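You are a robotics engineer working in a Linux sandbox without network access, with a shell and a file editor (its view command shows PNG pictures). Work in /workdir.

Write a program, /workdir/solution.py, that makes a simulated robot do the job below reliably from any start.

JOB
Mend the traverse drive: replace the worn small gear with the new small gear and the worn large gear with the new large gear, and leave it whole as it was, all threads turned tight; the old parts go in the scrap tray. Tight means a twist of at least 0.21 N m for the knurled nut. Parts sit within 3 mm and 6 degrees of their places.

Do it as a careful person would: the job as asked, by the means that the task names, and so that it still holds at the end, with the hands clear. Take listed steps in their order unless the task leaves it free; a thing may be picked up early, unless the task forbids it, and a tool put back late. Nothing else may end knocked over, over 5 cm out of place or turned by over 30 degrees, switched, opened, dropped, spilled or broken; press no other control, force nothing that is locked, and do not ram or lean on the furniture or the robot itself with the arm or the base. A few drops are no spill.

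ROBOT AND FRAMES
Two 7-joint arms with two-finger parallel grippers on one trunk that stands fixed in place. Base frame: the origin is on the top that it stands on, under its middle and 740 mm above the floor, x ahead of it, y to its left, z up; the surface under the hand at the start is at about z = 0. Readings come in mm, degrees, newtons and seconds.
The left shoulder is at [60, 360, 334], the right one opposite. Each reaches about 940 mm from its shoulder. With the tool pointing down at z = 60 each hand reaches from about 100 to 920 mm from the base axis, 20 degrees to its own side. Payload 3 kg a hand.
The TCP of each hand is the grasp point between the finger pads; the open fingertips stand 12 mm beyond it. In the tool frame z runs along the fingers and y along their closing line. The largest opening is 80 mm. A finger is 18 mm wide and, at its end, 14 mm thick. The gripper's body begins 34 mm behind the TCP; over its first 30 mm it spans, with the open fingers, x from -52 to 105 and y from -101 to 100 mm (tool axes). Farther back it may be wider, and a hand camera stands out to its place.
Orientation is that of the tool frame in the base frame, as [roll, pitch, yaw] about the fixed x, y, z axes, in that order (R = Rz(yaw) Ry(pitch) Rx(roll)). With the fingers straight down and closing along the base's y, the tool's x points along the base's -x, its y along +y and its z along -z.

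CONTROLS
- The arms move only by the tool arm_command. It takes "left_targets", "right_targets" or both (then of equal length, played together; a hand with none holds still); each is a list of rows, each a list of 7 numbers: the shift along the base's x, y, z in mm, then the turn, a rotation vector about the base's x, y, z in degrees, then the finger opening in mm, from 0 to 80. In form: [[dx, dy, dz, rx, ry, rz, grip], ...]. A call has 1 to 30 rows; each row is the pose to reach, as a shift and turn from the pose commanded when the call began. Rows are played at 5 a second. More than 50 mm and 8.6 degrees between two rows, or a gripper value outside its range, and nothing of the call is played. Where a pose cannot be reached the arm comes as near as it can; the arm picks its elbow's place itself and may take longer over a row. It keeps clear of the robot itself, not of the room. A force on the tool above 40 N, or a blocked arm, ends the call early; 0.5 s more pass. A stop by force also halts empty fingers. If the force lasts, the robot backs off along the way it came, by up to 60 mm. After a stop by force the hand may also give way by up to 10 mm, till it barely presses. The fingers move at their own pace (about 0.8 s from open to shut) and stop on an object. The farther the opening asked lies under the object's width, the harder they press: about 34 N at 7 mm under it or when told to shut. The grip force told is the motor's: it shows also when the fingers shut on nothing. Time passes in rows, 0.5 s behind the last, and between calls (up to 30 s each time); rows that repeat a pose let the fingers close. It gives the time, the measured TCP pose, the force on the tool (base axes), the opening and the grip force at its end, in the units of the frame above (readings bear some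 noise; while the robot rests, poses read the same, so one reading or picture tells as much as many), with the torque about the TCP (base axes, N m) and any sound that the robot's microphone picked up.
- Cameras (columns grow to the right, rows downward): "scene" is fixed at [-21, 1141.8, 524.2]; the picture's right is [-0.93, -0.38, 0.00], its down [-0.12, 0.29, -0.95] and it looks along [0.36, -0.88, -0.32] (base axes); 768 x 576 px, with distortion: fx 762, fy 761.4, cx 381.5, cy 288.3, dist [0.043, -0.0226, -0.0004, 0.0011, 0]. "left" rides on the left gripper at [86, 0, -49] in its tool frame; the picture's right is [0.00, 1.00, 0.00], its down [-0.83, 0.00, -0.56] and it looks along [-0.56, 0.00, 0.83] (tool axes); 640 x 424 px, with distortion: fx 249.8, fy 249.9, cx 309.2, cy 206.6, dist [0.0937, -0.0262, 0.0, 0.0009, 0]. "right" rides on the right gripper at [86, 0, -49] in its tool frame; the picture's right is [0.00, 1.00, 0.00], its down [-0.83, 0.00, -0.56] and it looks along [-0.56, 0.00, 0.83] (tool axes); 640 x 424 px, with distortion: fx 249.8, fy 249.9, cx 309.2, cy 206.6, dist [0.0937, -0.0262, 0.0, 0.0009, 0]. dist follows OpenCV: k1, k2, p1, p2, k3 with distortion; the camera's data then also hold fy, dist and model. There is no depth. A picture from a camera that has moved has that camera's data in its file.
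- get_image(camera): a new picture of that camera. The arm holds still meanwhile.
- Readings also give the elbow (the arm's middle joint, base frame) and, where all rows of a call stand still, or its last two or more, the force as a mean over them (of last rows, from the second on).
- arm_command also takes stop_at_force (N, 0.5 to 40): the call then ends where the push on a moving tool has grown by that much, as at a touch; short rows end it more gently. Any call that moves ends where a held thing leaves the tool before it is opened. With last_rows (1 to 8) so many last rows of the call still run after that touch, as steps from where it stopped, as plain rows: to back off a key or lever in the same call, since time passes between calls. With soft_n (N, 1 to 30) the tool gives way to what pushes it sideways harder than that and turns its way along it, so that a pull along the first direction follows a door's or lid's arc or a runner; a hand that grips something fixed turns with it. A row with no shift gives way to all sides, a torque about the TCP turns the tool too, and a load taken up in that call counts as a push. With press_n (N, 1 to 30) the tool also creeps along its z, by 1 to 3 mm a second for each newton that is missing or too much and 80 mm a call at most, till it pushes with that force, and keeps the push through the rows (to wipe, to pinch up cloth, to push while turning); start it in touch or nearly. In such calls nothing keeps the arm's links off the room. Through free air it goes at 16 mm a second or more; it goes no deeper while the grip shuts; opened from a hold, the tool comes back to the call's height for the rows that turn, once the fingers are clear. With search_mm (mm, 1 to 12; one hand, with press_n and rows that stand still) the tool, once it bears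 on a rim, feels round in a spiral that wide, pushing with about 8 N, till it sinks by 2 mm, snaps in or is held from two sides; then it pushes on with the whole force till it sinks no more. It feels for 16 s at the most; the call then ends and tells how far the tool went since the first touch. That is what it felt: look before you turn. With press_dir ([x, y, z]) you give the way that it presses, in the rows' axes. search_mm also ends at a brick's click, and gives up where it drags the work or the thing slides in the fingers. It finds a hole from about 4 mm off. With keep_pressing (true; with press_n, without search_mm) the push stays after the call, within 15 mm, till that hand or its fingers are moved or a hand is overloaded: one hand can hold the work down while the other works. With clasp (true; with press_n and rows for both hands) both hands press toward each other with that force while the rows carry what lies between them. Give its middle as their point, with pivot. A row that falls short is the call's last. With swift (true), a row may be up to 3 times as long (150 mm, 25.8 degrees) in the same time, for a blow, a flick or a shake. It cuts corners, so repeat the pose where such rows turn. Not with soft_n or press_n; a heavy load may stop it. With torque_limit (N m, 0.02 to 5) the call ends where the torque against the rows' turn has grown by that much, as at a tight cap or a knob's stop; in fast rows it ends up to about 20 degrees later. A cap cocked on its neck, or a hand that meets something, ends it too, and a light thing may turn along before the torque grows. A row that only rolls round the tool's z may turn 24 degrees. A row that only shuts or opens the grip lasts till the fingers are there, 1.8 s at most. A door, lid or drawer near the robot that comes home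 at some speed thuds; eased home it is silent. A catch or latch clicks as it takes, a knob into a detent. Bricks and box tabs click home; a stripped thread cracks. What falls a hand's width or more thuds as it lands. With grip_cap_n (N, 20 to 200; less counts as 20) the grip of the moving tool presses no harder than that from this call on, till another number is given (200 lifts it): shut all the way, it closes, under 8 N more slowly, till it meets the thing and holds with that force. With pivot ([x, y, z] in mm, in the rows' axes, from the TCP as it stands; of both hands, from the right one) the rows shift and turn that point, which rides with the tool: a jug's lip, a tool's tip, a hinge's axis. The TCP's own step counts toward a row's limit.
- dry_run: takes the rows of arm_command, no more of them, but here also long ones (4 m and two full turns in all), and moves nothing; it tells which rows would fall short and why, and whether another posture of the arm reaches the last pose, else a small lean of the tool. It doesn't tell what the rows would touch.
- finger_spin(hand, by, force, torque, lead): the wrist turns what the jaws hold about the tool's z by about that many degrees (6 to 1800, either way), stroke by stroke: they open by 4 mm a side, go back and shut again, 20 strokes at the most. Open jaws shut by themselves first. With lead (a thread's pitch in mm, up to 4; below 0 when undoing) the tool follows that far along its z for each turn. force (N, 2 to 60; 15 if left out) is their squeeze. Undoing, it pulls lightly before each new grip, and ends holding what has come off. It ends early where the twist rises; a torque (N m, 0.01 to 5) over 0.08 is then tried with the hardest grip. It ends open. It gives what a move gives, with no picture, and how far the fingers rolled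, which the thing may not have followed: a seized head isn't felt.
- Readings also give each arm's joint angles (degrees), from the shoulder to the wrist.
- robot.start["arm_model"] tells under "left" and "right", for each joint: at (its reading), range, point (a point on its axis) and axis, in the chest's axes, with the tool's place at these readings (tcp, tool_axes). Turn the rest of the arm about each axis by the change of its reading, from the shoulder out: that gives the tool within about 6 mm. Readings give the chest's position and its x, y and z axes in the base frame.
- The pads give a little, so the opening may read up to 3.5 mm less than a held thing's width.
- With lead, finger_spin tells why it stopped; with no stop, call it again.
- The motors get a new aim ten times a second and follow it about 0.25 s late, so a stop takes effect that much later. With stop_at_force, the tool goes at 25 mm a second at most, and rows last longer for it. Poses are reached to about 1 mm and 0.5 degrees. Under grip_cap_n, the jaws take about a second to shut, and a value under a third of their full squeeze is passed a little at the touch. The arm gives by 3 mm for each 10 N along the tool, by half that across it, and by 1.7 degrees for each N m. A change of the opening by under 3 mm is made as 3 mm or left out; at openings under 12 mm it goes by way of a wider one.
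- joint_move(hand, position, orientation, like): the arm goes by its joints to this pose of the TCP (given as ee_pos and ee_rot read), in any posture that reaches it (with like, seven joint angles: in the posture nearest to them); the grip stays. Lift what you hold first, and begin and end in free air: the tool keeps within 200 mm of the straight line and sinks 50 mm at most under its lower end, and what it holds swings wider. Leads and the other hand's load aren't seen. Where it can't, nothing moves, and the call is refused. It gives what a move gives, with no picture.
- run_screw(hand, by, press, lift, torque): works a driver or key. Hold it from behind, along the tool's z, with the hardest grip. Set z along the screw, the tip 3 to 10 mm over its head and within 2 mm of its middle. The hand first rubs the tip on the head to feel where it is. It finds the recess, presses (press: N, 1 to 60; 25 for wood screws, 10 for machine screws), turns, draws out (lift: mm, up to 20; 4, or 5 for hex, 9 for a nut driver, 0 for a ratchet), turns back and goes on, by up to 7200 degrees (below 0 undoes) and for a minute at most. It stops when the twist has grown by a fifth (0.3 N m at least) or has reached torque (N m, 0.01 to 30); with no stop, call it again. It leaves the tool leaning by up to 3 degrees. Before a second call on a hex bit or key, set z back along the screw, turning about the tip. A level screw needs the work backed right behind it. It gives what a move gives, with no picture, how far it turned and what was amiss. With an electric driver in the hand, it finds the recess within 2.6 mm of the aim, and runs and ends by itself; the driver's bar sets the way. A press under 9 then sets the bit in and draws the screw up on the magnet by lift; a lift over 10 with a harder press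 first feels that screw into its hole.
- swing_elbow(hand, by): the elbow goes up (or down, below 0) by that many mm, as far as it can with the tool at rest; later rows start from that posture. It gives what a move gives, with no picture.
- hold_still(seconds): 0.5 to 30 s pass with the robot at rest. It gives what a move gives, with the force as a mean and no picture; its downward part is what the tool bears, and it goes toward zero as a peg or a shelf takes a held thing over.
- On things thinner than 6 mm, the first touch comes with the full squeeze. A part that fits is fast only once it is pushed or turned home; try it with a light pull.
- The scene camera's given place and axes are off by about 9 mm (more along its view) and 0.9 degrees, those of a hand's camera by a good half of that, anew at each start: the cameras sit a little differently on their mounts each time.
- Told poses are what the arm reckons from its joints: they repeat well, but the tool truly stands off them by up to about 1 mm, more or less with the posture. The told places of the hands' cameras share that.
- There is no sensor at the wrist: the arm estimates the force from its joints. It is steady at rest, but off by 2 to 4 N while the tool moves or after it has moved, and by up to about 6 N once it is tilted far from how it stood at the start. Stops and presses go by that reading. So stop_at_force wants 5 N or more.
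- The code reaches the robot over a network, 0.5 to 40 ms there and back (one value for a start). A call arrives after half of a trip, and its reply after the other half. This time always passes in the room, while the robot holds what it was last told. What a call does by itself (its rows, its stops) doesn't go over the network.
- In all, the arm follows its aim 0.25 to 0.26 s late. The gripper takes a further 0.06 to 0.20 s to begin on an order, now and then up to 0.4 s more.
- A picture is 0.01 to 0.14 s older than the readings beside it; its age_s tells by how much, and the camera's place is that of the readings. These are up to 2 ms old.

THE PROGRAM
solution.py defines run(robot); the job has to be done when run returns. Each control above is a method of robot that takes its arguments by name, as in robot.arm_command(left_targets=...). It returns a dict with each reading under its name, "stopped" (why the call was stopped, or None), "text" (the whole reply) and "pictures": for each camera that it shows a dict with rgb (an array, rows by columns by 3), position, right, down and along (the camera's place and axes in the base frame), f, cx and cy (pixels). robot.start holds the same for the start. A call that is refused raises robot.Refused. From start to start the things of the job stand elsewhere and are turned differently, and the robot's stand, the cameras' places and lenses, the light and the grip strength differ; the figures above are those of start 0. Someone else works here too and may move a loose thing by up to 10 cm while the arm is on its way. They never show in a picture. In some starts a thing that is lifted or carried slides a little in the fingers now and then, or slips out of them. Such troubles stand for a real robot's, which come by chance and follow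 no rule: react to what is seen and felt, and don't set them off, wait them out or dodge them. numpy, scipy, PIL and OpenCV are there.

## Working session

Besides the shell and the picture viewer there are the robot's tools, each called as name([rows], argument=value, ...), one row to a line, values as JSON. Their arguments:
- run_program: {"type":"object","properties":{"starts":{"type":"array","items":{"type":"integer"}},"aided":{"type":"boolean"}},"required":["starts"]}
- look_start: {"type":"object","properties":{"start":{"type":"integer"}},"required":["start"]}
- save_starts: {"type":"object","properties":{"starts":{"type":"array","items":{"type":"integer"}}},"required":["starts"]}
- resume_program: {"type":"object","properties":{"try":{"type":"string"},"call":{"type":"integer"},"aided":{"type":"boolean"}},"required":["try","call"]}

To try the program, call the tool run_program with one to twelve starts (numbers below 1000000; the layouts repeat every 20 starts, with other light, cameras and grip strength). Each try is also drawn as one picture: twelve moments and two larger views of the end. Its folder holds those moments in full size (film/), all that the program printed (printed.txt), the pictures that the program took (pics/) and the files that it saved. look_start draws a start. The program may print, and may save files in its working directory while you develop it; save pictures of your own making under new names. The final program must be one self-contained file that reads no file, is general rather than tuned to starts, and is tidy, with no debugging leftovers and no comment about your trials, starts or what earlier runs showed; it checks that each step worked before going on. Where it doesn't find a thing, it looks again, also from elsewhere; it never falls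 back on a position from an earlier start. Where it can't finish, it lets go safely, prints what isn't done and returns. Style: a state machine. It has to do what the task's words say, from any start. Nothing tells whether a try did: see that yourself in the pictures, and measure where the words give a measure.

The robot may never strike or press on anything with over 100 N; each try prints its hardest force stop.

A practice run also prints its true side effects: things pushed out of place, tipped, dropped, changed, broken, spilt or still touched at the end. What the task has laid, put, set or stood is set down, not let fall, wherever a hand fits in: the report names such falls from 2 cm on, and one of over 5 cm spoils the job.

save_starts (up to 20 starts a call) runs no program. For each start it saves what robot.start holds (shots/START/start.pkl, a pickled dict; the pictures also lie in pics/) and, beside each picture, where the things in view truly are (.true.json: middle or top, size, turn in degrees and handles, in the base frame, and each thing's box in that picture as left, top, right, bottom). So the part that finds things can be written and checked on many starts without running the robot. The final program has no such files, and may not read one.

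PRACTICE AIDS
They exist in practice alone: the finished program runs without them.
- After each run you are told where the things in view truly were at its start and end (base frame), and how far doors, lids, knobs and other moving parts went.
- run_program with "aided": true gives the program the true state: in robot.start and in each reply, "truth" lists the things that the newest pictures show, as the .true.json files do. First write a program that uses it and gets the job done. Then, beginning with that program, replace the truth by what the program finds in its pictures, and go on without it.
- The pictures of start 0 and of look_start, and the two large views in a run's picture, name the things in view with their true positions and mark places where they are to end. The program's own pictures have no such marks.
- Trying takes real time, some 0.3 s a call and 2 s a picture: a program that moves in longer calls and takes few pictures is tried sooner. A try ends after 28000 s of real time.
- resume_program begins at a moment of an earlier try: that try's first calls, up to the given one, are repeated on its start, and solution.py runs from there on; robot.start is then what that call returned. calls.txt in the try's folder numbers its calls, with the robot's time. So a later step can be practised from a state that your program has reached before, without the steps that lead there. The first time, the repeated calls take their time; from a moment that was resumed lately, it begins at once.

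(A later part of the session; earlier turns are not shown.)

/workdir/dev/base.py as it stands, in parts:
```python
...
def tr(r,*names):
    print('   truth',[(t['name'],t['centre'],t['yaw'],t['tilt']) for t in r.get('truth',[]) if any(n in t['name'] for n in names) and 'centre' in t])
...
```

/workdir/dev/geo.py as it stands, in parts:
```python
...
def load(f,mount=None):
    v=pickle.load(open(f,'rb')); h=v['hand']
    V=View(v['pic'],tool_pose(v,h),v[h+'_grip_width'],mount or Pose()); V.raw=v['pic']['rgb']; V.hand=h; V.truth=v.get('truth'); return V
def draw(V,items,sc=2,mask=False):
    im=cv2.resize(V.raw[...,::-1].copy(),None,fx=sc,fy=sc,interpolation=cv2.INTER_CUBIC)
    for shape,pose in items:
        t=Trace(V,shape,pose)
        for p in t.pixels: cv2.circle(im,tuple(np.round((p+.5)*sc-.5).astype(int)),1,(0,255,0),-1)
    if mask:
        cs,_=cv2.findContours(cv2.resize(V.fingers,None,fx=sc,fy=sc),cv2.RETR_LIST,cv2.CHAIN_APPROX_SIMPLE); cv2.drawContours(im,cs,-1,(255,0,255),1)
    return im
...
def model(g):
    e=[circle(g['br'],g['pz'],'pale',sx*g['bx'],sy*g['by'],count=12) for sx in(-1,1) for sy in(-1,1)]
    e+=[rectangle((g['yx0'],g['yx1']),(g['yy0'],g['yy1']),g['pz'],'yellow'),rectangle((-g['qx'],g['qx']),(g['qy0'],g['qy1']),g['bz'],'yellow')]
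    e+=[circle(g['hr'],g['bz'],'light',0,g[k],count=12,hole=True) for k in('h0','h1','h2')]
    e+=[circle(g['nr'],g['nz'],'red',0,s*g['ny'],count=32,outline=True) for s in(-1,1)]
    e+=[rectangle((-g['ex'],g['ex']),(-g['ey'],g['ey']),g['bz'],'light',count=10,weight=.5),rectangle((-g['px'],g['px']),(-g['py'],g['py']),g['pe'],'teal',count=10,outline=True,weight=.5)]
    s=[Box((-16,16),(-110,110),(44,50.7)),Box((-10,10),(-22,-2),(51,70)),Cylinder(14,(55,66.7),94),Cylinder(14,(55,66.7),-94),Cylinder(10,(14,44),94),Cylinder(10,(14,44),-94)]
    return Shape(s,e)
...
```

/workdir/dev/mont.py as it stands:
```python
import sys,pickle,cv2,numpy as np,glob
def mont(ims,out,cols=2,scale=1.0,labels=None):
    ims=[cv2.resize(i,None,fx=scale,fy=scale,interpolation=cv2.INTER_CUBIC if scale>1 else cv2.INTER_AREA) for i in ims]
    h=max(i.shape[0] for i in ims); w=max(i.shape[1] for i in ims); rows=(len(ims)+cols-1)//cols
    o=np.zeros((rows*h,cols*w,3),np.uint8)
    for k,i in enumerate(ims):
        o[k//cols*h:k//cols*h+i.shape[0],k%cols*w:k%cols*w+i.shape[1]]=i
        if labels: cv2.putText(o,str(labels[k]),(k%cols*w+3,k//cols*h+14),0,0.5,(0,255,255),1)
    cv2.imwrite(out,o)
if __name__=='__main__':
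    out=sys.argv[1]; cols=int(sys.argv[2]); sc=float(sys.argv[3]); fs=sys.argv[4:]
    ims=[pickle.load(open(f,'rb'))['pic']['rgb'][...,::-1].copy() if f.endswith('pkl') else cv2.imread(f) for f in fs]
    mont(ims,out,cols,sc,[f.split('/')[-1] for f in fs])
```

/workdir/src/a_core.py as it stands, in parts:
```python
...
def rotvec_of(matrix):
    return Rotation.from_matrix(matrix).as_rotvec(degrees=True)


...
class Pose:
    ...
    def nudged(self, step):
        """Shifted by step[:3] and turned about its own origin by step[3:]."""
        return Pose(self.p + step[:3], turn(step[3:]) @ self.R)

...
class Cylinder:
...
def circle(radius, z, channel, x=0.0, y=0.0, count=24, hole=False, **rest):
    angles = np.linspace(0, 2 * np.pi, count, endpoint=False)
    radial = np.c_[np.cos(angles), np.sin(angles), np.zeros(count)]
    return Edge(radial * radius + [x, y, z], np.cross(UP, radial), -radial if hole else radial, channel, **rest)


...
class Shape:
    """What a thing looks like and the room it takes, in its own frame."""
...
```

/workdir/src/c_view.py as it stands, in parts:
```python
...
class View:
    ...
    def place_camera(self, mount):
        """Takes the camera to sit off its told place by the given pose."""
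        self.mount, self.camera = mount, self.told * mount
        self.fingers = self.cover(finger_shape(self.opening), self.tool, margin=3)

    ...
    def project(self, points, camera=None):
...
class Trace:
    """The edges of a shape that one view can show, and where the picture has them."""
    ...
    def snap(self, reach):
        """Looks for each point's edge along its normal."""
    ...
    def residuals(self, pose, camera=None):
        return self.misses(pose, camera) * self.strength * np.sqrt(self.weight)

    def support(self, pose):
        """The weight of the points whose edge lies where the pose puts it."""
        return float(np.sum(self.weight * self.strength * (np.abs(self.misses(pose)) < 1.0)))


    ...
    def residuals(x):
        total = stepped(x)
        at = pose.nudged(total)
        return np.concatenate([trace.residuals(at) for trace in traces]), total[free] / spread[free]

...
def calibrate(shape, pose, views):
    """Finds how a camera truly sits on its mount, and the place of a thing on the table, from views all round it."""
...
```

View /workdir/pics/m.png

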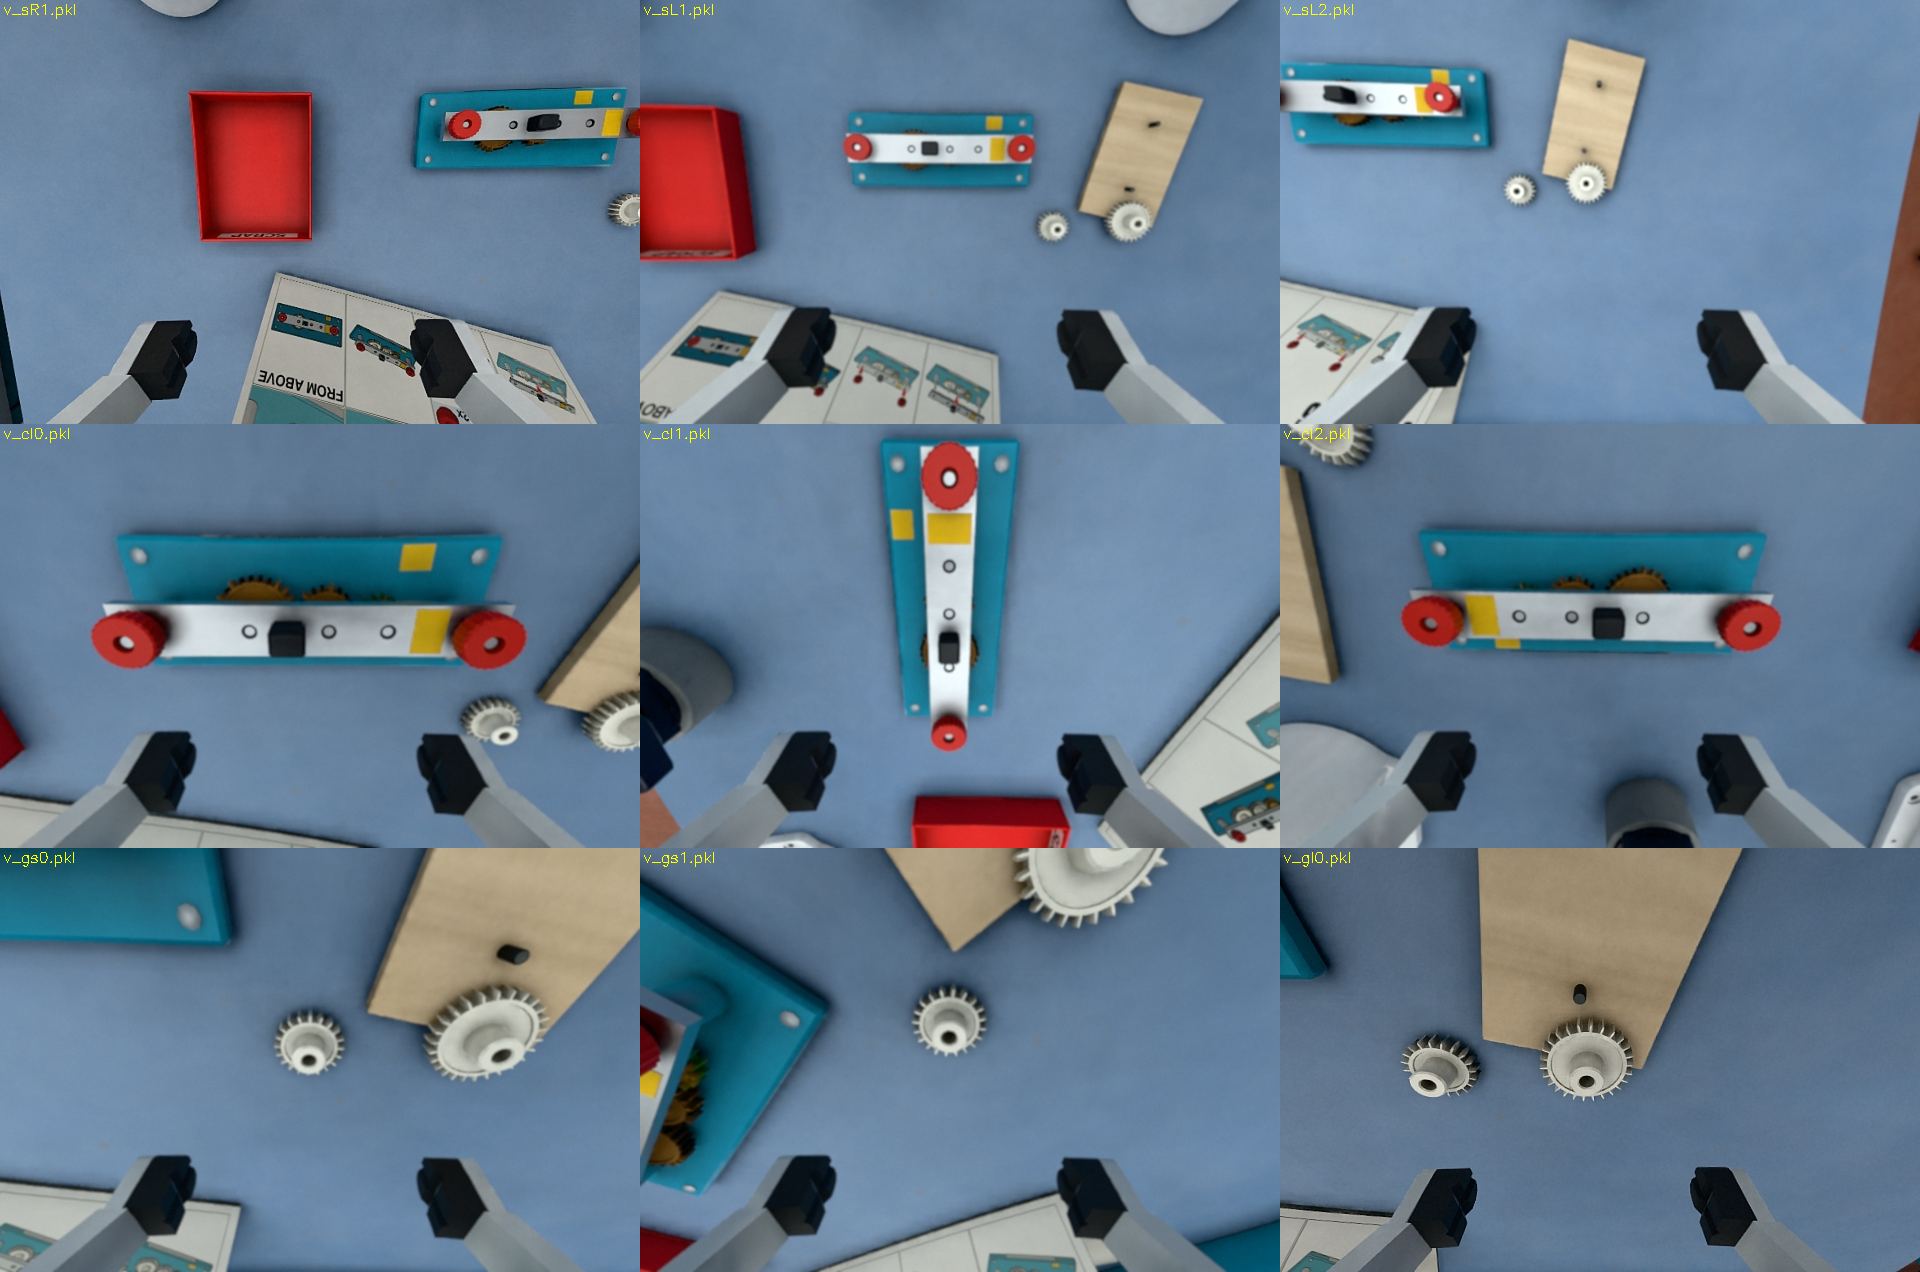

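```bash
cd /workdir && cat > dev/bundle.py <<'E'
exec(open('/workdir/dev/geo.py').read().split("if __name__")[0])
from scipy.sparse import lil_matrix
def allpts(shape): return np.vstack([e.points for e in shape.edges])
def idx(tr,shape):
    P=allpts(shape); return np.array([np.argmin(np.abs(P-p).sum(1)) for p in tr.points],int)
def bundle(model,g,keys,sets,rounds=((4,4),(0,3),(0,2),(0,1.5)),posefree=(0,1,5),mountfree=True):
    # sets: list of dict(views,mount,pose)
    g=dict(g)
    for slide,reach in rounds:
        sh=model(g)
        for s in sets:
            s['tr']=[t for t in (Trace(v,sh,s['pose']) for v in s['views']) if len(t.points)>3]
            for t in s['tr']:
                if slide: t.slide(slide)
                t.snap(reach); t.ix=idx(t,sh)
        nk=len(keys); m=6+len(posefree)
        def unpack(x):
            gg=dict(g); gg.update({k:g[k]+x[i] for i,k in enumerate(keys)})
            out=[]
            for j,s in enumerate(sets):
                y=x[nk+m*j:nk+m*j+m]; st=np.zeros(6); st[list(posefree)]=y[6:]
                out.append((s['mount'].nudged(y[:6]*mountfree),s['pose'].nudged(st)))
            return gg,out
        def res(x):
            gg,out=unpack(x); P=allpts(model(gg)); r=[]
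            for s,(mo,po) in zip(sets,out):
                for t in s['tr']:
                    t.points=P[t.ix]; r.append(t.residuals(po,t.view.told*mo))
                r.append(np.r_[mo.p/8,rotvec_of(mo.R)/.8])
            return np.concatenate(r)
        n=len(res(np.zeros(nk+m*len(sets)))); S=lil_matrix((n,nk+m*len(sets)),dtype=int); S[:,:nk]=1; a=0
        for j,s in enumerate(sets):
            b=a+sum(len(t.points) for t in s['tr'])+6; S[a:b,nk+m*j:nk+m*j+m]=1; a=b
        x=least_squares(res,np.zeros(S.shape[1]),jac_sparsity=S,loss='cauchy',f_scale=.7,max_nfev=15,x_scale='jac').x
        g,out=unpack(x)
        for s,(mo,po) in zip(sets,out):
            s['mount'],s['pose']=mo,po
            for v in s['views']: v.place_camera(mo)
        res(x*0)
        print({k:round(float(g[k]),2) for k in keys})
    return g
if __name__=='__main__':
    g=dict(G); g.update(qy0=60,qy1=77,yx0=-44,yx1=-27,yy0=62,yy1=80,by=108,py=120)
    sets=[]
    for s in(20,21,22,23,25,27,28,31):
        T=pickle.load(open(f'/workdir/runs/013_start{s}/truth.pkl','rb')); D=Pose(np.r_[T['shaft bridge']['centre'][:2],0])
        for h in'lr':
            vs=[load(f'/workdir/runs/013_start{s}/v_c{h}{i}.pkl') for i in range(3)]
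            m,at,q=calibrate(model(g),D,vs); sets.append(dict(views=vs,mount=m,pose=at,D=D,n=(s,h)))
    keys=[k for k in g if k not in('ny',)]
    g=bundle(model,g,keys,sets,rounds=((0,6),(0,4),(0,3),(0,2),(0,1.5)))
    for s in sets: print(s['n'],s['mount'].p.round(2),rotvec_of(s['mount'].R).round(2),(s['pose'].p-s['D'].p).round(2),round(s['pose'].yaw,2),[round(t.support(s['pose'])/t.weight.sum(),2) for t in s['tr']])
    pickle.dump((g,{s['n']:(s['mount'].p,s['mount'].R) for s in sets}),open('/workdir/dev/g.pkl','wb'))
    mont([draw(sets[i]['views'][j],[(model(g),sets[i]['pose'])],2) for i,j in((0,0),(5,1))],'/workdir/pics/m.png',1)
E
time python dev/bundle.py
```

```text
{'pz': 14.0, 'bx': 36.0, 'by': 108.0, 'br': 4.3, 'yx0': -44.0, 'yx1': -27.82, 'yy0': 61.94, 'yy1': 80.0, 'bz': 51.0, 'qx': 14.0, 'qy0': 60.0, 'qy1': 77.02, 'h0': -35.0, 'h1': 12.0, 'h2': 46.0, 'hr': 4.6, 'nr': 14.5, 'nz': 67.0, 'ex': 16.0, 'ey': 110.0, 'px': 46.0, 'py': 120.0, 'pe': 13.0}
{'pz': 14.42, 'bx': 35.95, 'by': 107.91, 'br': 5.01, 'yx0': -43.94, 'yx1': -28.01, 'yy0': 59.88, 'yy1': 79.9, 'bz': 51.33, 'qx': 13.89, 'qy0': 60.26, 'qy1': 77.93, 'h0': -34.53, 'h1': 11.7, 'h2': 45.94, 'hr': 4.58, 'nr': 14.86, 'nz': 66.42, 'ex': 16.18, 'ey': 110.07, 'px': 47.38, 'py': 121.1, 'pe': 12.02}
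{'pz': 14.55, 'bx': 35.94, 'by': 107.87, 'br': 5.0, 'yx0': -43.92, 'yx1': -27.99, 'yy0': 59.85, 'yy1': 79.88, 'bz': 51.39, 'qx': 13.9, 'qy0': 60.27, 'qy1': 77.93, 'h0': -34.53, 'h1': 11.71, 'h2': 45.95, 'hr': 4.59, 'nr': 14.92, 'nz': 66.37, 'ex': 16.18, 'ey': 110.05, 'px': 47.73, 'py': 121.55, 'pe': 11.2}
{'pz': 14.55, 'bx': 35.94, 'by': 107.87, 'br': 5.0, 'yx0': -43.93, 'yx1': -27.99, 'yy0': 59.85, 'yy1': 79.88, 'bz': 51.38, 'qx': 13.9, 'qy0': 60.27, 'qy1': 77.94, 'h0': -34.53, 'h1': 11.71, 'h2': 45.95, 'hr': 4.58, 'nr': 14.92, 'nz': 66.37, 'ex': 16.18, 'ey': 110.05, 'px': 47.8, 'py': 121.65, 'pe': 11.02}
{'pz': 14.54, 'bx': 35.95, 'by': 107.88, 'br': 5.0, 'yx0': -43.93, 'yx1': -27.99, 'yy0': 59.85, 'yy1': 79.88, 'bz': 51.37, 'qx': 13.9, 'qy0': 60.27, 'qy1': 77.94, 'h0': -34.54, 'h1': 11.71, 'h2': 45.95, 'hr': 4.59, 'nr': 14.92, 'nz': 66.37, 'ex': 16.18, 'ey': 110.08, 'px': 47.83, 'py': 121.69, 'pe': 10.96}
(20, 'l') [ 0.56 -2.95  9.13] [-0.14 -0.29 -0.23] [ 0.48 -0.28  0.  ] -0.16 [np.float64(0.98), np.float64(0.98), np.float64(0.97)]
(20, 'r') [ 3.29 -7.48  3.91] [0.03 0.18 0.06] [-0.36  0.33  0.  ] 0.1 [np.float64(0.99), np.float64(0.99), np.float64(0.97)]
(21, 'l') [-2.05 -4.73  5.69] [ 0.17 -0.37 -0.45] [ 0.   -0.31  0.  ] -0.2 [np.float64(0.98), np.float64(1.0), np.float64(0.98)]
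(21, 'r') [-1.88  2.01 -2.69] [-0.76  0.08  0.55] [ 0.39 -0.65  0.  ] -0.33 [np.float64(0.98), np.float64(0.99), np.float64(0.94)]
(22, 'l') [-1.58  0.2  -3.2 ] [-0.21  0.17  0.6 ] [-0.39  1.21  0.  ] -1.06 [np.float64(0.98), np.float64(1.0), np.float64(0.95)]
(22, 'r') [-1.15  3.09 -2.82] [-0.04  0.39 -0.24] [-0.01  0.31  0.  ] -0.21 [np.float64(0.98), np.float64(0.99), np.float64(0.94)]
(23, 'l') [-0.57 -4.24  5.78] [0.1  0.24 0.62] [0.19 0.32 0.  ] -0.28 [np.float64(0.99), np.float64(1.0), np.float64(0.97)]
(23, 'r') [ 2.45 -1.89 -3.44] [ 0.21 -0.6   0.02] [-0.01  0.85  0.  ] -0.51 [np.float64(0.98), np.float64(1.0), np.float64(0.95)]
(25, 'l') [-6.18  1.09 -3.5 ] [ 0.25 -0.07 -0.1 ] [0.08 0.36 0.  ] 0.09 [np.float64(0.98), np.float64(1.0), np.float64(0.95)]
(25, 'r') [-2.8   3.28 13.19] [-0.7   0.08  0.67] [ 0.3  -0.12  0.  ] -0.67 [np.float64(0.99), np.float64(1.0), np.float64(0.95)]
(27, 'l') [ 0.83 -3.58 10.84] [-0.25  0.14 -0.56] [ 0.46 -0.9   0.  ] 0.41 [np.float64(0.98), np.float64(0.99), np.float64(0.98)]
(27, 'r') [-0.68 -4.   -7.94] [-0.33  0.49  0.63] [0.71 0.42 0.  ] -0.67 [np.float64(0.99), np.float64(0.99), np.float64(0.95)]
(28, 'l') [-0.41  1.48  5.66] [-0.08  0.12  0.3 ] [-0.15  0.35  0.  ] 0.1 [np.float64(0.98), np.float64(0.99), np.float64(0.94)]
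(28, 'r') [-1.91  1.45  5.8 ] [-0.5  -0.03  0.08] [-0.29  0.31  0.  ] -0.26 [np.float64(0.98), np.float64(0.99), np.float64(0.95)]
(31, 'l') [-3.01 -0.37  4.65] [-0.34 -0.05 -0.18] [-0.19 -0.13  0.  ] 0.29 [np.float64(0.98), np.float64(0.99), np.float64(0.95)]
(31, 'r') [ 0.05 -1.77 -0.42] [-0.69  0.04 -0.2 ] [ 0.3  -0.85  0.  ] -0.04 [np.float64(0.97), np.float64(1.0), np.float64(0.95)]
real	0m20.479s
user	0m26.548s
sys	0m0.652s
```

```bash
cd /workdir && cat > dev/t1.py <<'E'
exec(open('/workdir/dev/bundle.py').read().split("if __name__=='__main__':\n    g=dict")[0])
g,M=pickle.load(open('/workdir/dev/g.pkl','rb'))
ims=[];lab=[]
for s in(20,22,25,27):
    T=pickle.load(open(f'/workdir/runs/013_start{s}/truth.pkl','rb'))
    for n in('small','large'):
        for j in(0,1):
            V=load(f'/workdir/runs/013_start{s}/v_g{n[0]}{j}.pkl'); V.place_camera(Pose(*M[(s,V.hand[0])]))
            c=V.project(np.array(T[n+' gear']['centre'])).astype(int)
            ims.append(cv2.getRectSubPix(V.raw[...,::-1].copy(),(130,130),tuple(map(float,c)))); lab.append(f"{s}{n[0]}{j} t{T[n+' gear']['tilt']}")
mont(ims,'/workdir/pics/m.png',4,3,lab)
E
python dev/t1.py; ls runs/009_start0/*.pkl runs/010_start0/*.pkl runs/011_start0/*.pkl runs/008_start0/*.pkl runs/005_start0/*.pkl runs/004_start0/*.pkl runs/003_start0/*.pkl | tr '\n' ' '
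```

```text
runs/003_start0/v_a.pkl runs/003_start0/v_b.pkl runs/003_start0/v_c.pkl runs/003_start0/v_d.pkl runs/003_start0/v_e.pkl runs/003_start0/v_f.pkl runs/003_start0/v_g.pkl runs/003_start0/v_h.pkl runs/004_start0/v_a.pkl runs/004_start0/v_b.pkl runs/004_start0/v_c0.pkl runs/004_start0/v_c1.pkl runs/005_start0/v_a.pkl runs/005_start0/v_c0.pkl runs/005_start0/v_c1.pkl runs/005_start0/v_c2.pkl runs/005_start0/v_c3.pkl runs/005_start0/v_d.pkl runs/005_start0/v_e.pkl runs/008_start0/v_a.pkl runs/008_start0/v_a2.pkl runs/008_start0/v_b0.pkl runs/008_start0/v_b2.pkl runs/008_start0/v_b4.pkl runs/008_start0/v_b6.pkl runs/008_start0/v_d.pkl runs/009_start0/v_a.pkl runs/009_start0/v_b.pkl runs/009_start0/v_b2.pkl runs/009_start0/v_c.pkl runs/009_start0/v_d.pkl runs/009_start0/v_e.pkl runs/009_start0/v_f.pkl runs/009_start0/v_g.pkl runs/009_start0/v_h.pkl runs/009_start0/v_i.pkl runs/009_start0/v_j.pkl runs/009_start0/v_k.pkl runs/009_start0/v_l.pkl runs/010_start0/v_a35.pkl runs/010_start0/v_a82.pkl runs/010_start0/v_b35.pkl runs/010_start0/v_b82.pkl runs/010_start0/v_c35.pkl runs/010_start0/v_c82.pkl runs/010_start0/v_d.pkl runs/010_start0/v_e35.pkl runs/010_start0/v_e82.pkl runs/010_start0/v_f35.pkl runs/010_start0/v_f82.pkl runs/010_start0/v_g35.pkl runs/010_start0/v_g82.pkl runs/010_start0/v_h35.pkl runs/010_start0/v_h82.pkl runs/010_start0/v_i35.pkl runs/010_start0/v_i82.pkl runs/010_start0/v_j35.pkl runs/010_start0/v_j82.pkl runs/011_start0/v_a.pkl runs/011_start0/v_b.pkl runs/011_start0/v_c.pkl runs/011_start0/v_d.pkl runs/011_start0/v_e.pkl runs/011_start0/v_f.pkl runs/011_start0/v_g0.pkl runs/011_start0/v_g1.pkl runs/011_start0/v_g2.pkl 
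```

View /workdir/pics/m.png

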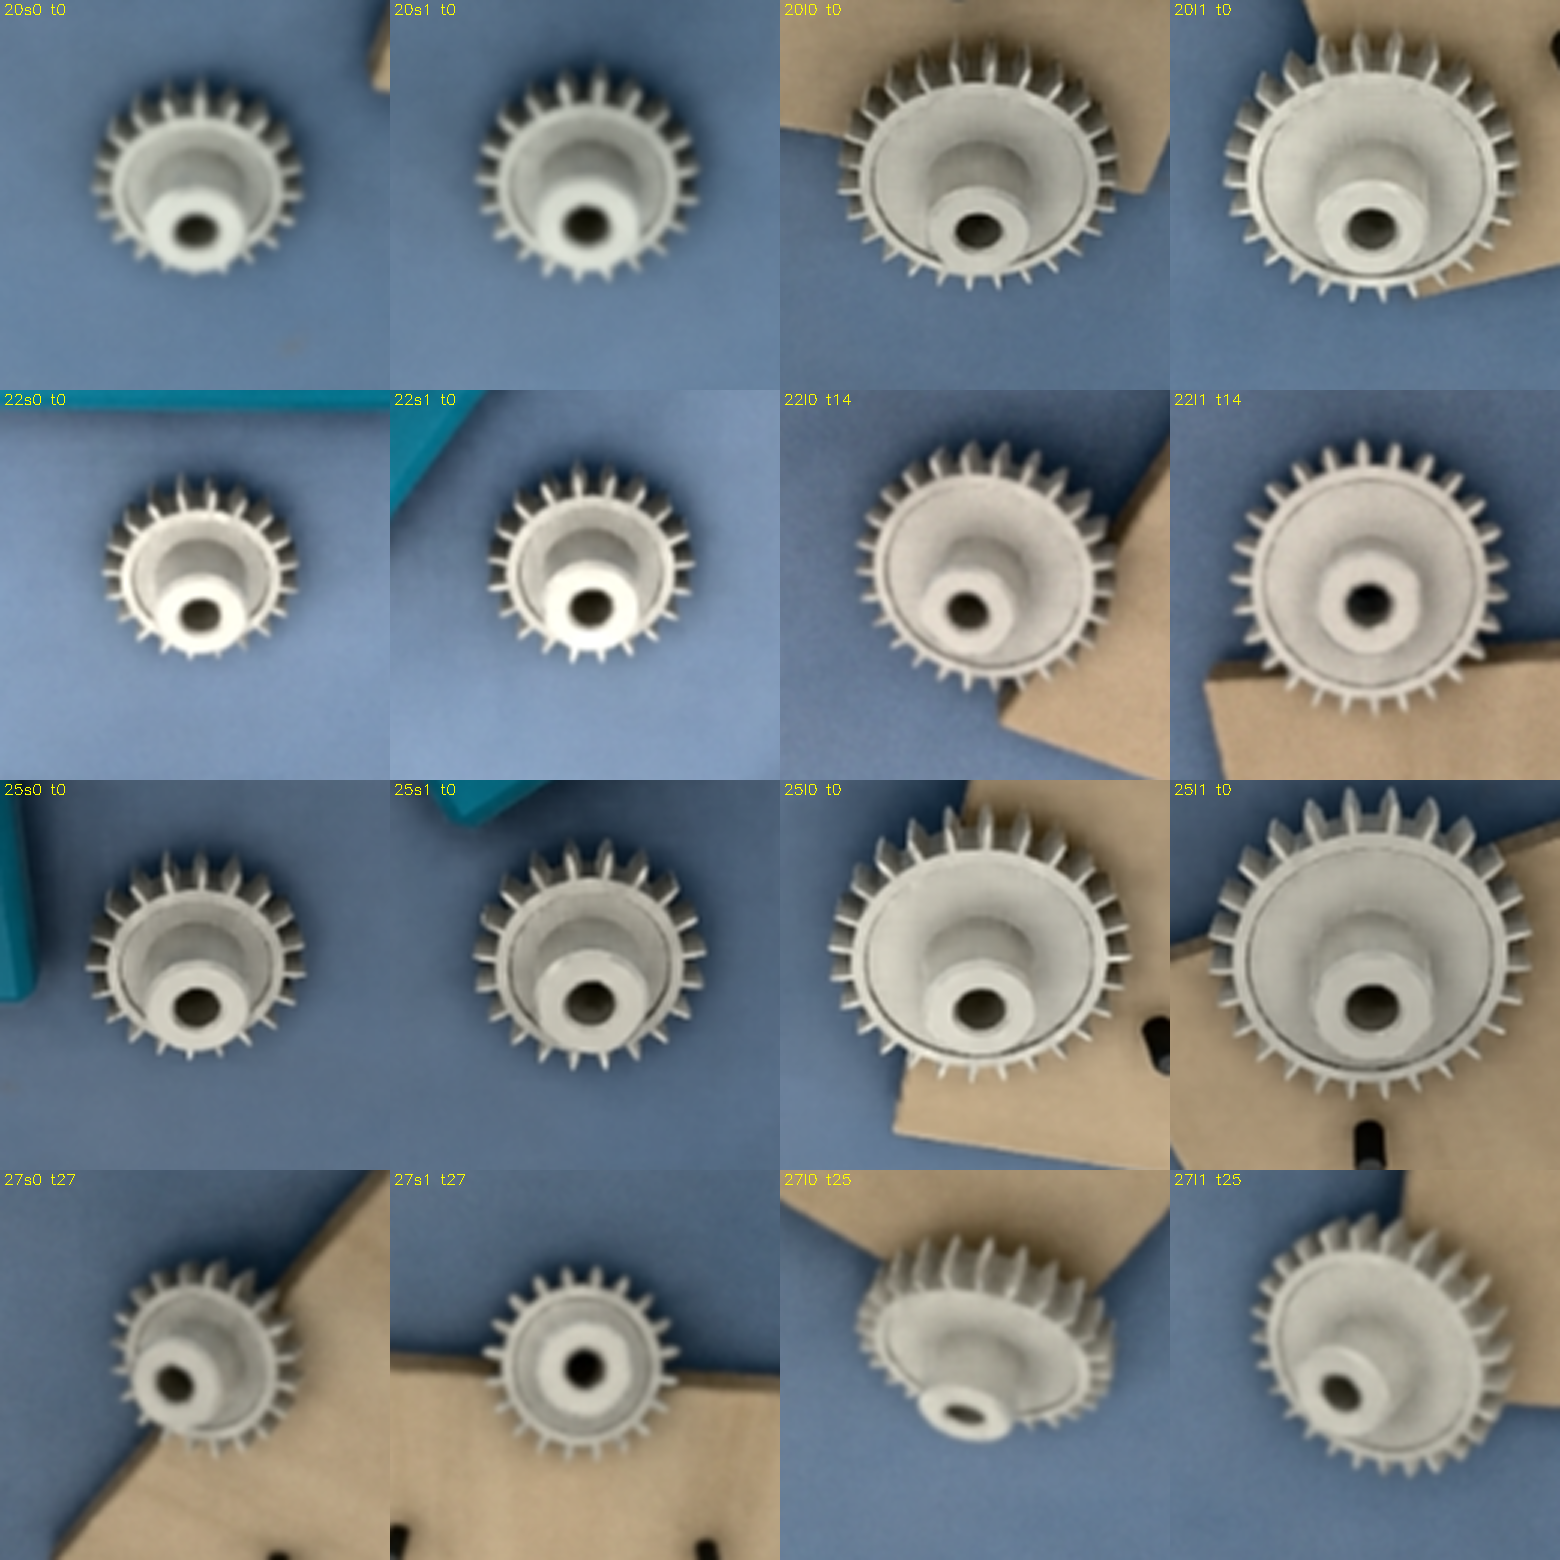

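```bash
cd /workdir && python dev/mont.py pics/m.png 4 0.75 runs/009_start0/v_{a,b,b2,c,d,e,f,g,h,i,j,k}.pkl runs/010_start0/v_{a82,b82,c82,d,e82,f82,g82,h82,i35,j35}.pkl runs/011_start0/v_{a,b}.pkl
```

```text
(no output)
```

View /workdir/pics/m.png

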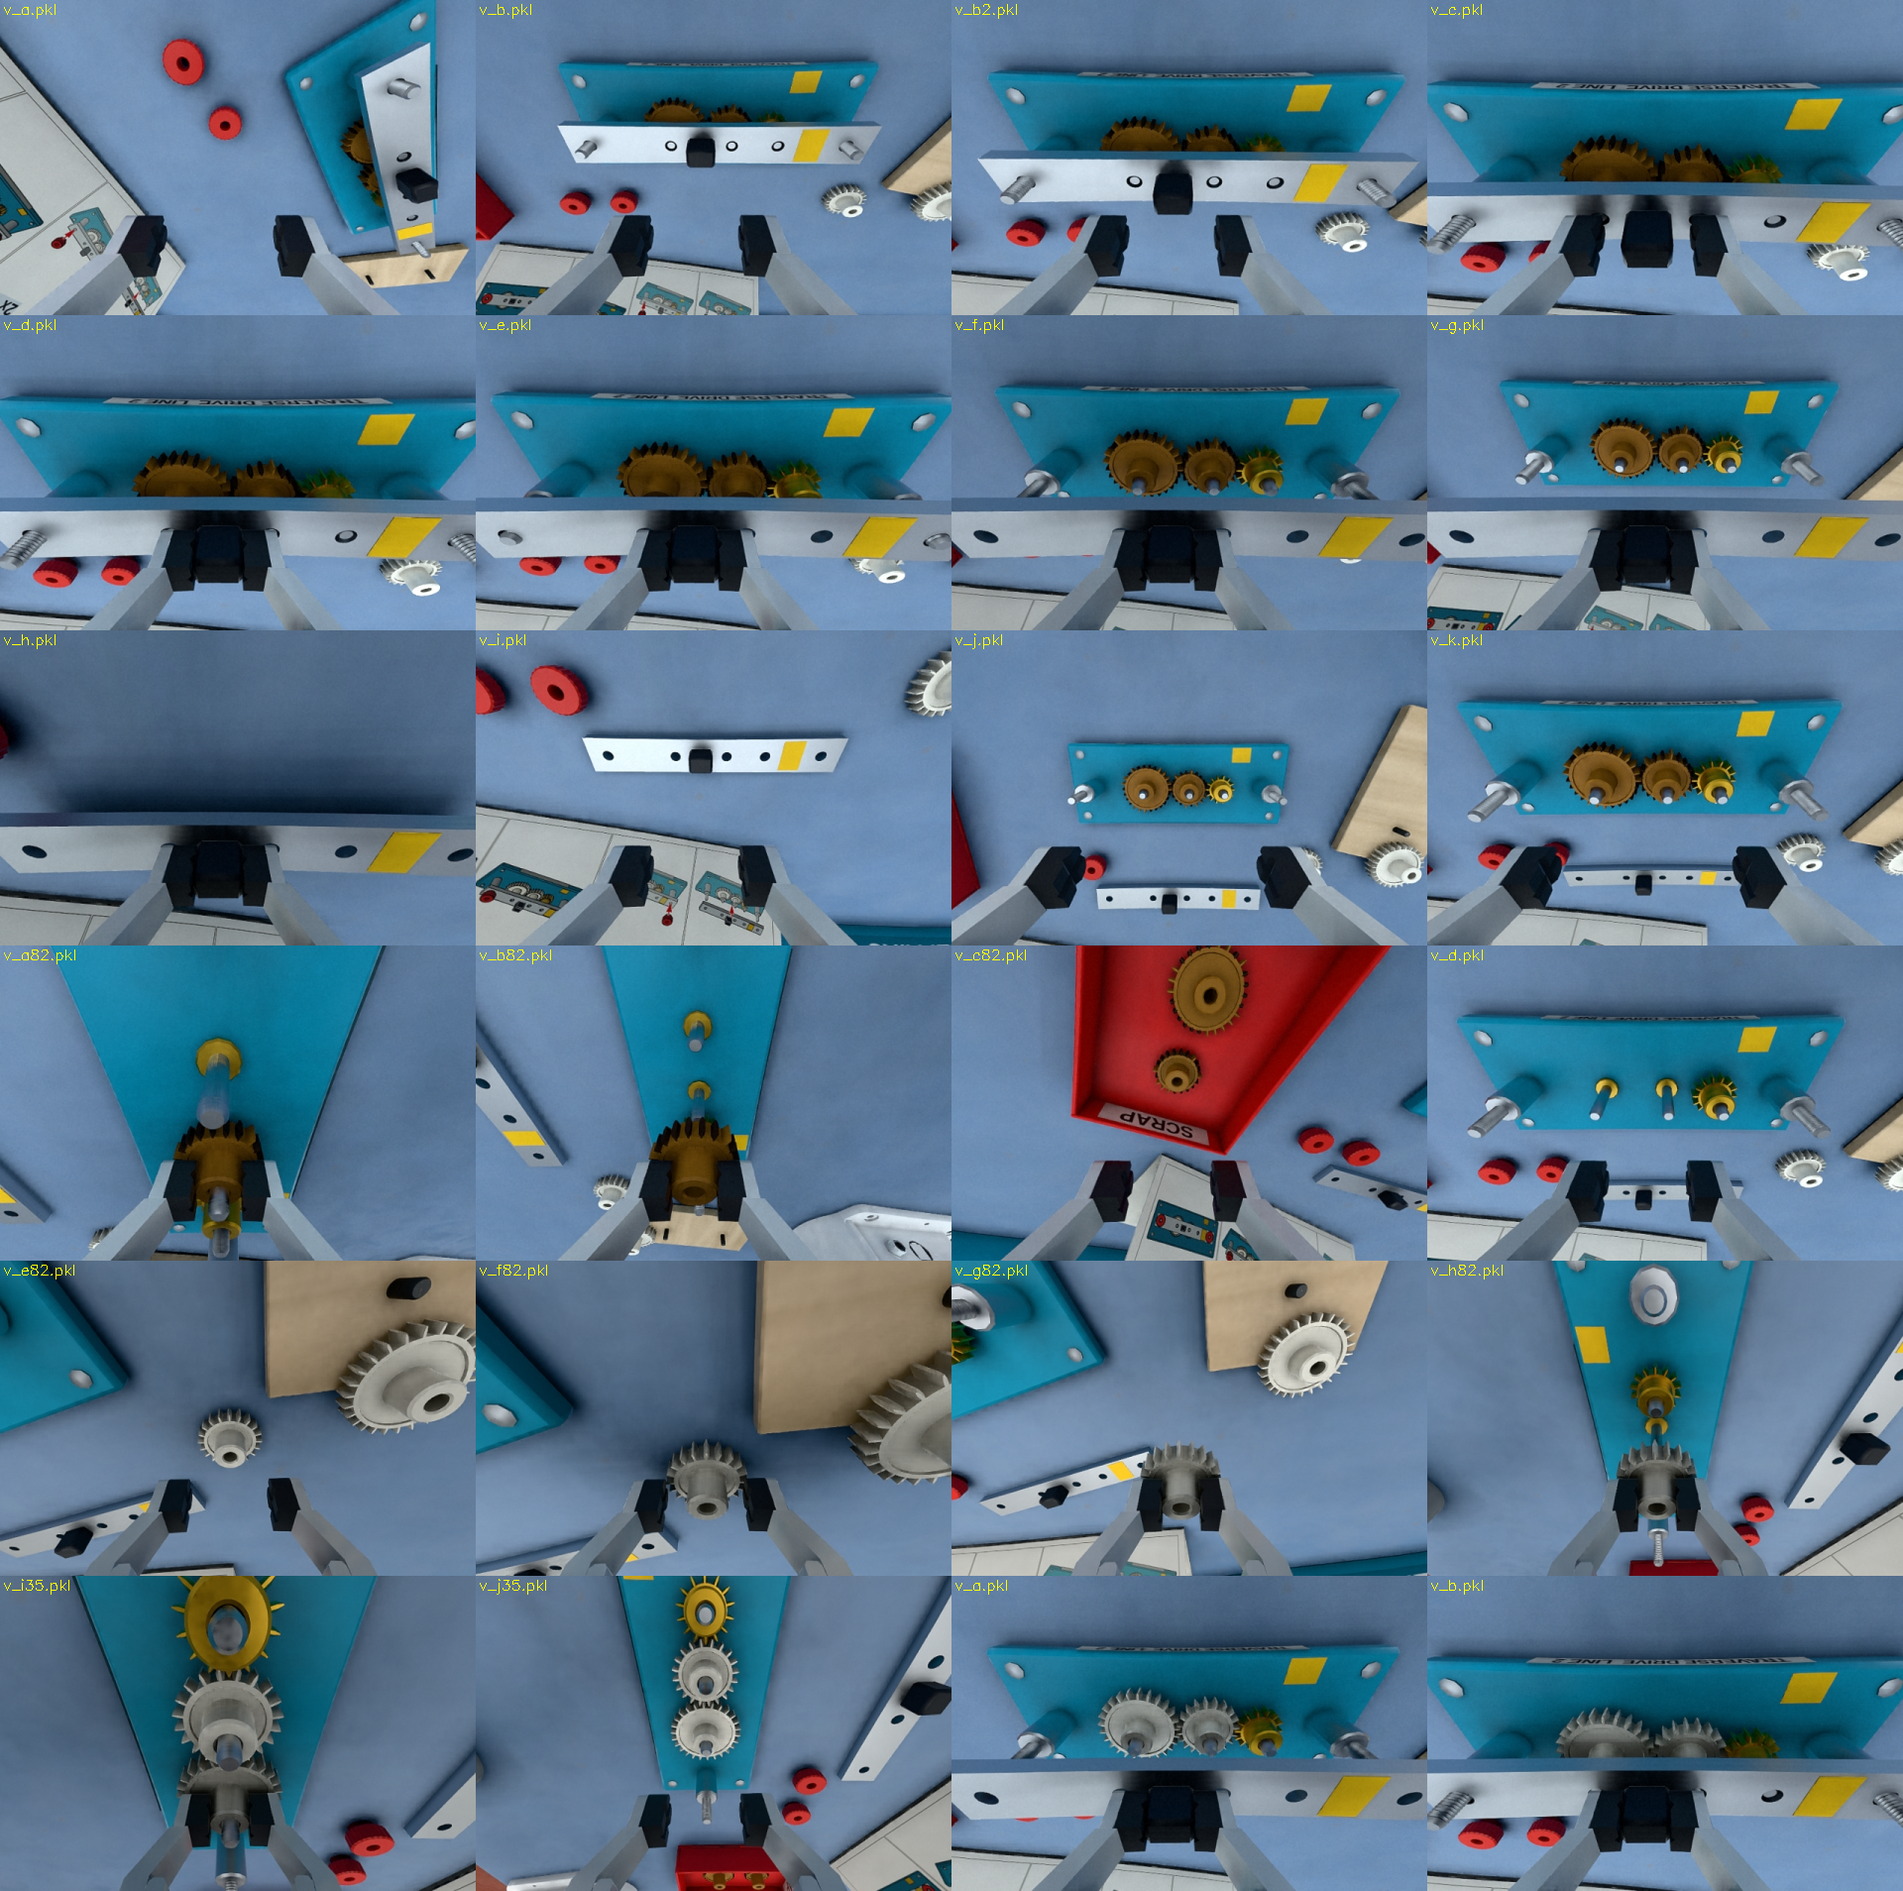

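```bash
cd /workdir && cat > dev/t2.py <<'E'
exec(open('/workdir/dev/bundle.py').read().split("if __name__=='__main__':\n    g=dict")[0])
_,M=pickle.load(open('/workdir/dev/g.pkl','rb'))
def gm(g):
    return Shape([Cylinder(g['rr']-.5,(0,g['rz']-.3)),Cylinder(g['hr']-.5,(0,23.7))],[circle(g['br'],24,'light',hole=True,count=16,weight=2),circle(g['hr'],24,'light',count=24),circle(g['rr'],g['rz'],'light',count=48)])
ims=[]
for n,rr in(('small',17),('large',23)):
    g=dict(br=4.2,hr=9.5,rr=rr,rz=11); sets=[]
    for s in(20,22,25,27):
        T=pickle.load(open(f'/workdir/runs/013_start{s}/truth.pkl','rb'))[n+' gear']
        if T['tilt']: continue
        vs=[load(f'/workdir/runs/013_start{s}/v_g{n[0]}{j}.pkl') for j in(0,1)]
        m=Pose(*M[(s,vs[0].hand[0])])
        for v in vs: v.place_camera(m)
        sets.append(dict(views=vs,mount=m,pose=Pose(np.array(T['centre'])-[0,0,12]),T=np.array(T['centre'])-[0,0,12]))
    g=bundle(gm,g,list(g),sets,rounds=((4,4),(0,3),(0,2),(0,1.5)),posefree=(0,1,2),mountfree=False)
    for s in sets:
        print((s['pose'].p-s['T']).round(2),[round(float(t.support(s['pose'])/t.weight.sum()),2) for t in s['tr']])
        V=s['views'][0]; c=(V.project(s['pose'].p+[0,0,12])+.5)*3
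        ims.append(cv2.getRectSubPix(draw(V,[(gm(g),s['pose'])],3),(390,390),tuple(map(float,c))))
mont(ims,'/workdir/pics/m.png',3)
E
python dev/t2.py; python - <<'E'
import json,glob,numpy as np
for s in range(20):
    T={}
    for f in glob.glob(f'/workdir/shots/{s}/**/*.true.json',recursive=True):
        d=json.load(open(f)); d=d if isinstance(d,list) else d.get('things',d)
        for t in d:
            if 'centre' in t: T[t['name']]=t
    L=T.get('leaflet')
    if not L: print(s,'no leaflet');continue
    a=np.radians(L['yaw']); u=np.array([np.cos(a),np.sin(a)]); n=np.array([-u[1],u[0]]); foot=np.array(L['centre'][:2])-n*96.5
    o=[s,L['centre'][:2],L['yaw']]
    for k in('shaft bridge','small gear','large gear','scrap tray'):
        if k in T: d=np.array(T[k]['centre'][:2])-foot; o.append((k[:7],T[k]['centre'][:2] if k[-1]!='y' else '',int(-d@n),int(d@u)))
    print(*o)
E
```

```text
{'br': 4.2, 'hr': 9.74, 'rr': 17.66, 'rz': 10.63}
{'br': 4.21, 'hr': 9.74, 'rr': 17.69, 'rz': 10.69}
{'br': 4.21, 'hr': 9.72, 'rr': 17.69, 'rz': 10.71}
{'br': 4.21, 'hr': 9.73, 'rr': 17.7, 'rz': 10.72}
[ 0.63 -0.11 -1.03] [0.92, 0.9]
[-0.02  0.94 -0.9 ] [0.95, 0.91]
[-0.26 -0.07 -0.3 ] [0.94, 0.92]
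{'br': 4.28, 'hr': 9.79, 'rr': 23.62, 'rz': 10.91}
{'br': 4.31, 'hr': 9.78, 'rr': 23.64, 'rz': 10.99}
{'br': 4.31, 'hr': 9.79, 'rr': 23.64, 'rz': 11.02}
{'br': 4.31, 'hr': 9.8, 'rr': 23.64, 'rz': 11.04}
[-0.61  0.58 -1.31] [0.89, 0.97]
[-0.31  0.25 -1.04] [0.95, 0.92]
0 [619.0, -70.0] -105.0 ('shaft b', [270.0, 70.0], 276, -44) ('small g', [376.0, 230.0], 215, -226) ('large g', [364.0, 324.0], 251, -314)
1 [547.0, 34.0] -99.0 ('shaft b', [220.0, 70.0], 232, 15) ('small g', [342.0, 283.0], 144, -213) ('large g', [126.0, 193.0], 344, -91) ('scrap t', '', 129, 343)
2 [552.0, -92.0] -93.0 ('shaft b', [270.0, -30.0], 188, -47) ('small g', [357.0, -59.0], 99, -22) ('large g', [284.0, 199.0], 186, -276) ('scrap t', '', 120, 289)
3 [489.0, -79.0] -87.0 ('shaft b', [220.0, 20.0], 166, -112) ('small g', [125.0, 217.0], 251, -314) ('large g', [255.0, 260.0], 119, -350)
4 [690.0, -2.0] -94.0 ('shaft b', [320.0, 20.0], 274, 3) ('small g', [249.0, 124.0], 352, -94) ('large g', [364.0, 432.0], 258, -410) ('scrap t', '', 200, 339)
5 [504.0, 36.0] -82.0 ('shaft b', [220.0, 20.0], 186, -23) ('small g', [261.0, 174.0], 124, -170) ('scrap t', '', 184, 319)
6 [637.0, -76.0] -93.0 ('shaft b', [320.0, -30.0], 222, -29) ('small g', [234.0, 256.0], 323, -310) ('large g', [462.0, 76.0], 86, -142) ('scrap t', '', 154, 307)
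7 [603.0, 4.0] -83.0 ('shaft b', [320.0, 70.0], 176, -99) ('small g', [238.0, 268.0], 233, -306) ('large g', [369.0, 294.0], 100, -316) ('scrap t', '', 168, 243)
8 [515.0, -67.0] -89.0 ('shaft b', [220.0, -80.0], 198, 7) ('small g', [141.0, 177.0], 273, -250) ('large g', [266.0, 225.0], 147, -296) ('scrap t', '', 154, 348)
9 [615.0, 83.0] -78.0 ('shaft b', [320.0, 70.0], 194, -48) ('large g', [405.0, 191.0], 86, -149) ('scrap t', '', 216, 294)
10 [584.0, -24.0] -86.0 ('shaft b', [220.0, 20.0], 263, -69) ('small g', [350.0, 158.0], 124, -197) ('large g', [123.0, 46.0], 358, -101) ('scrap t', '', 237, 273)
11 [597.0, -126.0] -73.0 ('shaft b', [270.0, 20.0], 173, -235) ('small g', [220.0, 345.0], 126, -560) ('large g', [421.0, 210.0], -26, -372) ('scrap t', '', 225, 104)
12 [676.0, 165.0] -89.0 ('shaft b', [270.0, 70.0], 311, 87) ('small g', [355.0, 77.0], 225, 82) ('large g', [236.0, 302.0], 341, -144) ('scrap t', '', 267, 428)
13 [538.0, -186.0] -87.0 ('shaft b', [270.0, -30.0], 162, -169) ('small g', [347.0, 96.0], 79, -291) ('large g', [436.0, 132.0], -11, -322) ('scrap t', '', 130, 172)
14 [624.0, 25.0] -91.0 ('shaft b', [320.0, 20.0], 207, 10) ('small g', [477.0, 194.0], 53, -166) ('large g', [378.0, 184.0], 152, -154) ('scrap t', '', 151, 349)
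15 [662.0, 71.0] -92.0 ('shaft b', [270.0, 20.0], 293, 64) ('small g', [256.0, 316.0], 317, -230) ('large g', [178.0, 121.0], 388, -33) ('scrap t', '', 231, 402)
16 [667.0, 31.0] -70.0 ('shaft b', [320.0, 70.0], 216, -155) ('small g', [460.0, 116.0], 68, -150) ('large g', [397.0, 454.0], 12, -489) ('scrap t', '', 285, 181)
17 [640.0, 37.0] -83.0 ('shaft b', [270.0, -80.0], 285, 71) ('scrap t', '', 276, 414)
18 [661.0, 40.0] -69.0 ('shaft b', [320.0, 70.0], 211, -150) ('small g', [420.0, 388.0], 3, -411) ('large g', [229.0, 299.0], 213, -396)
19 [694.0, -101.0] -89.0 ('shaft b', [320.0, -30.0], 276, -77) ('small g', [248.0, 86.0], 346, -194) ('large g', [347.0, 333.0], 242, -439) ('scrap t', '', 232, 263)
```

View /workdir/pics/m.png

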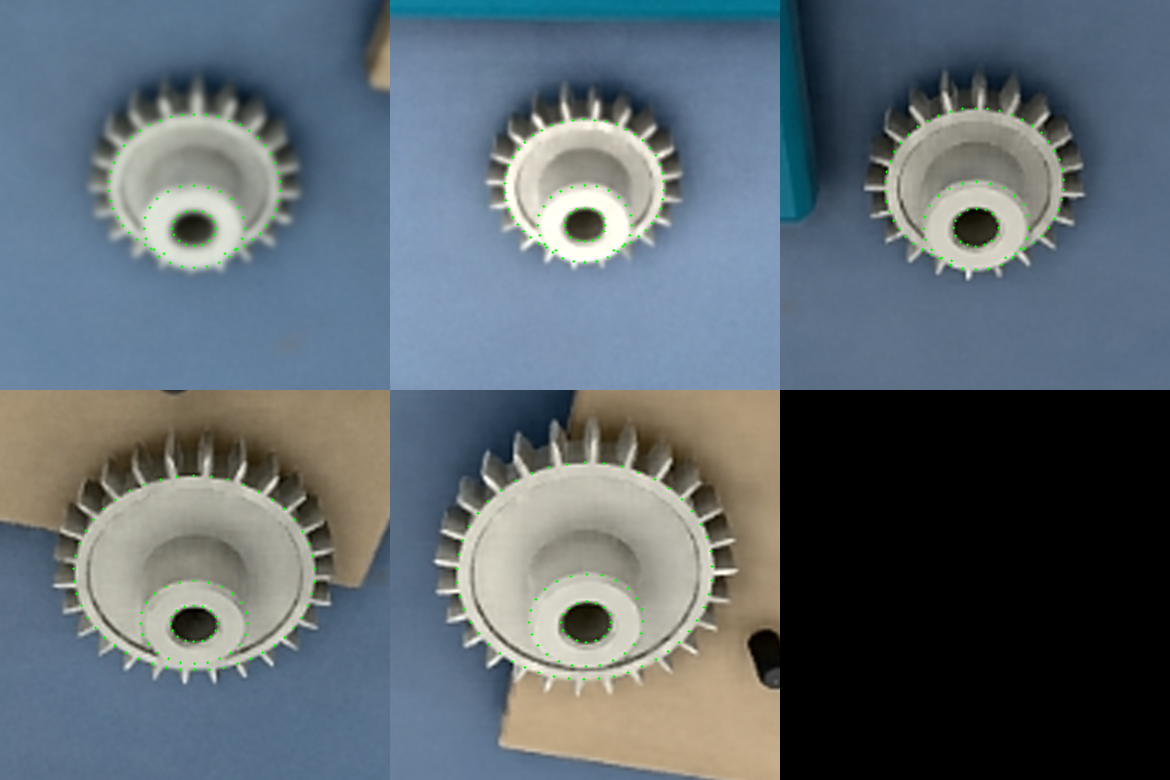

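```bash
cd /workdir && python - <<'E'
import sys,pickle,cv2
sys.path.insert(0,'dev'); from mont import mont
L=lambda f:pickle.load(open('runs/'+f+'.pkl','rb'))['pic']['rgb'][...,::-1].copy()
ims=[L(f)[170:380,205:415] for f in['011_start0/v_d','011_start0/v_e','011_start0/v_f','011_start0/v_g0','011_start0/v_g2','005_start0/v_c0','005_start0/v_d','005_start0/v_e']]
mont(ims,'pics/m.png',4,2.2)
E
python dev/mont.py pics/m2.png 2 1 start0/pics/000_scene.png shots/3/pics/*scene.png
```

```text
(no output)
```

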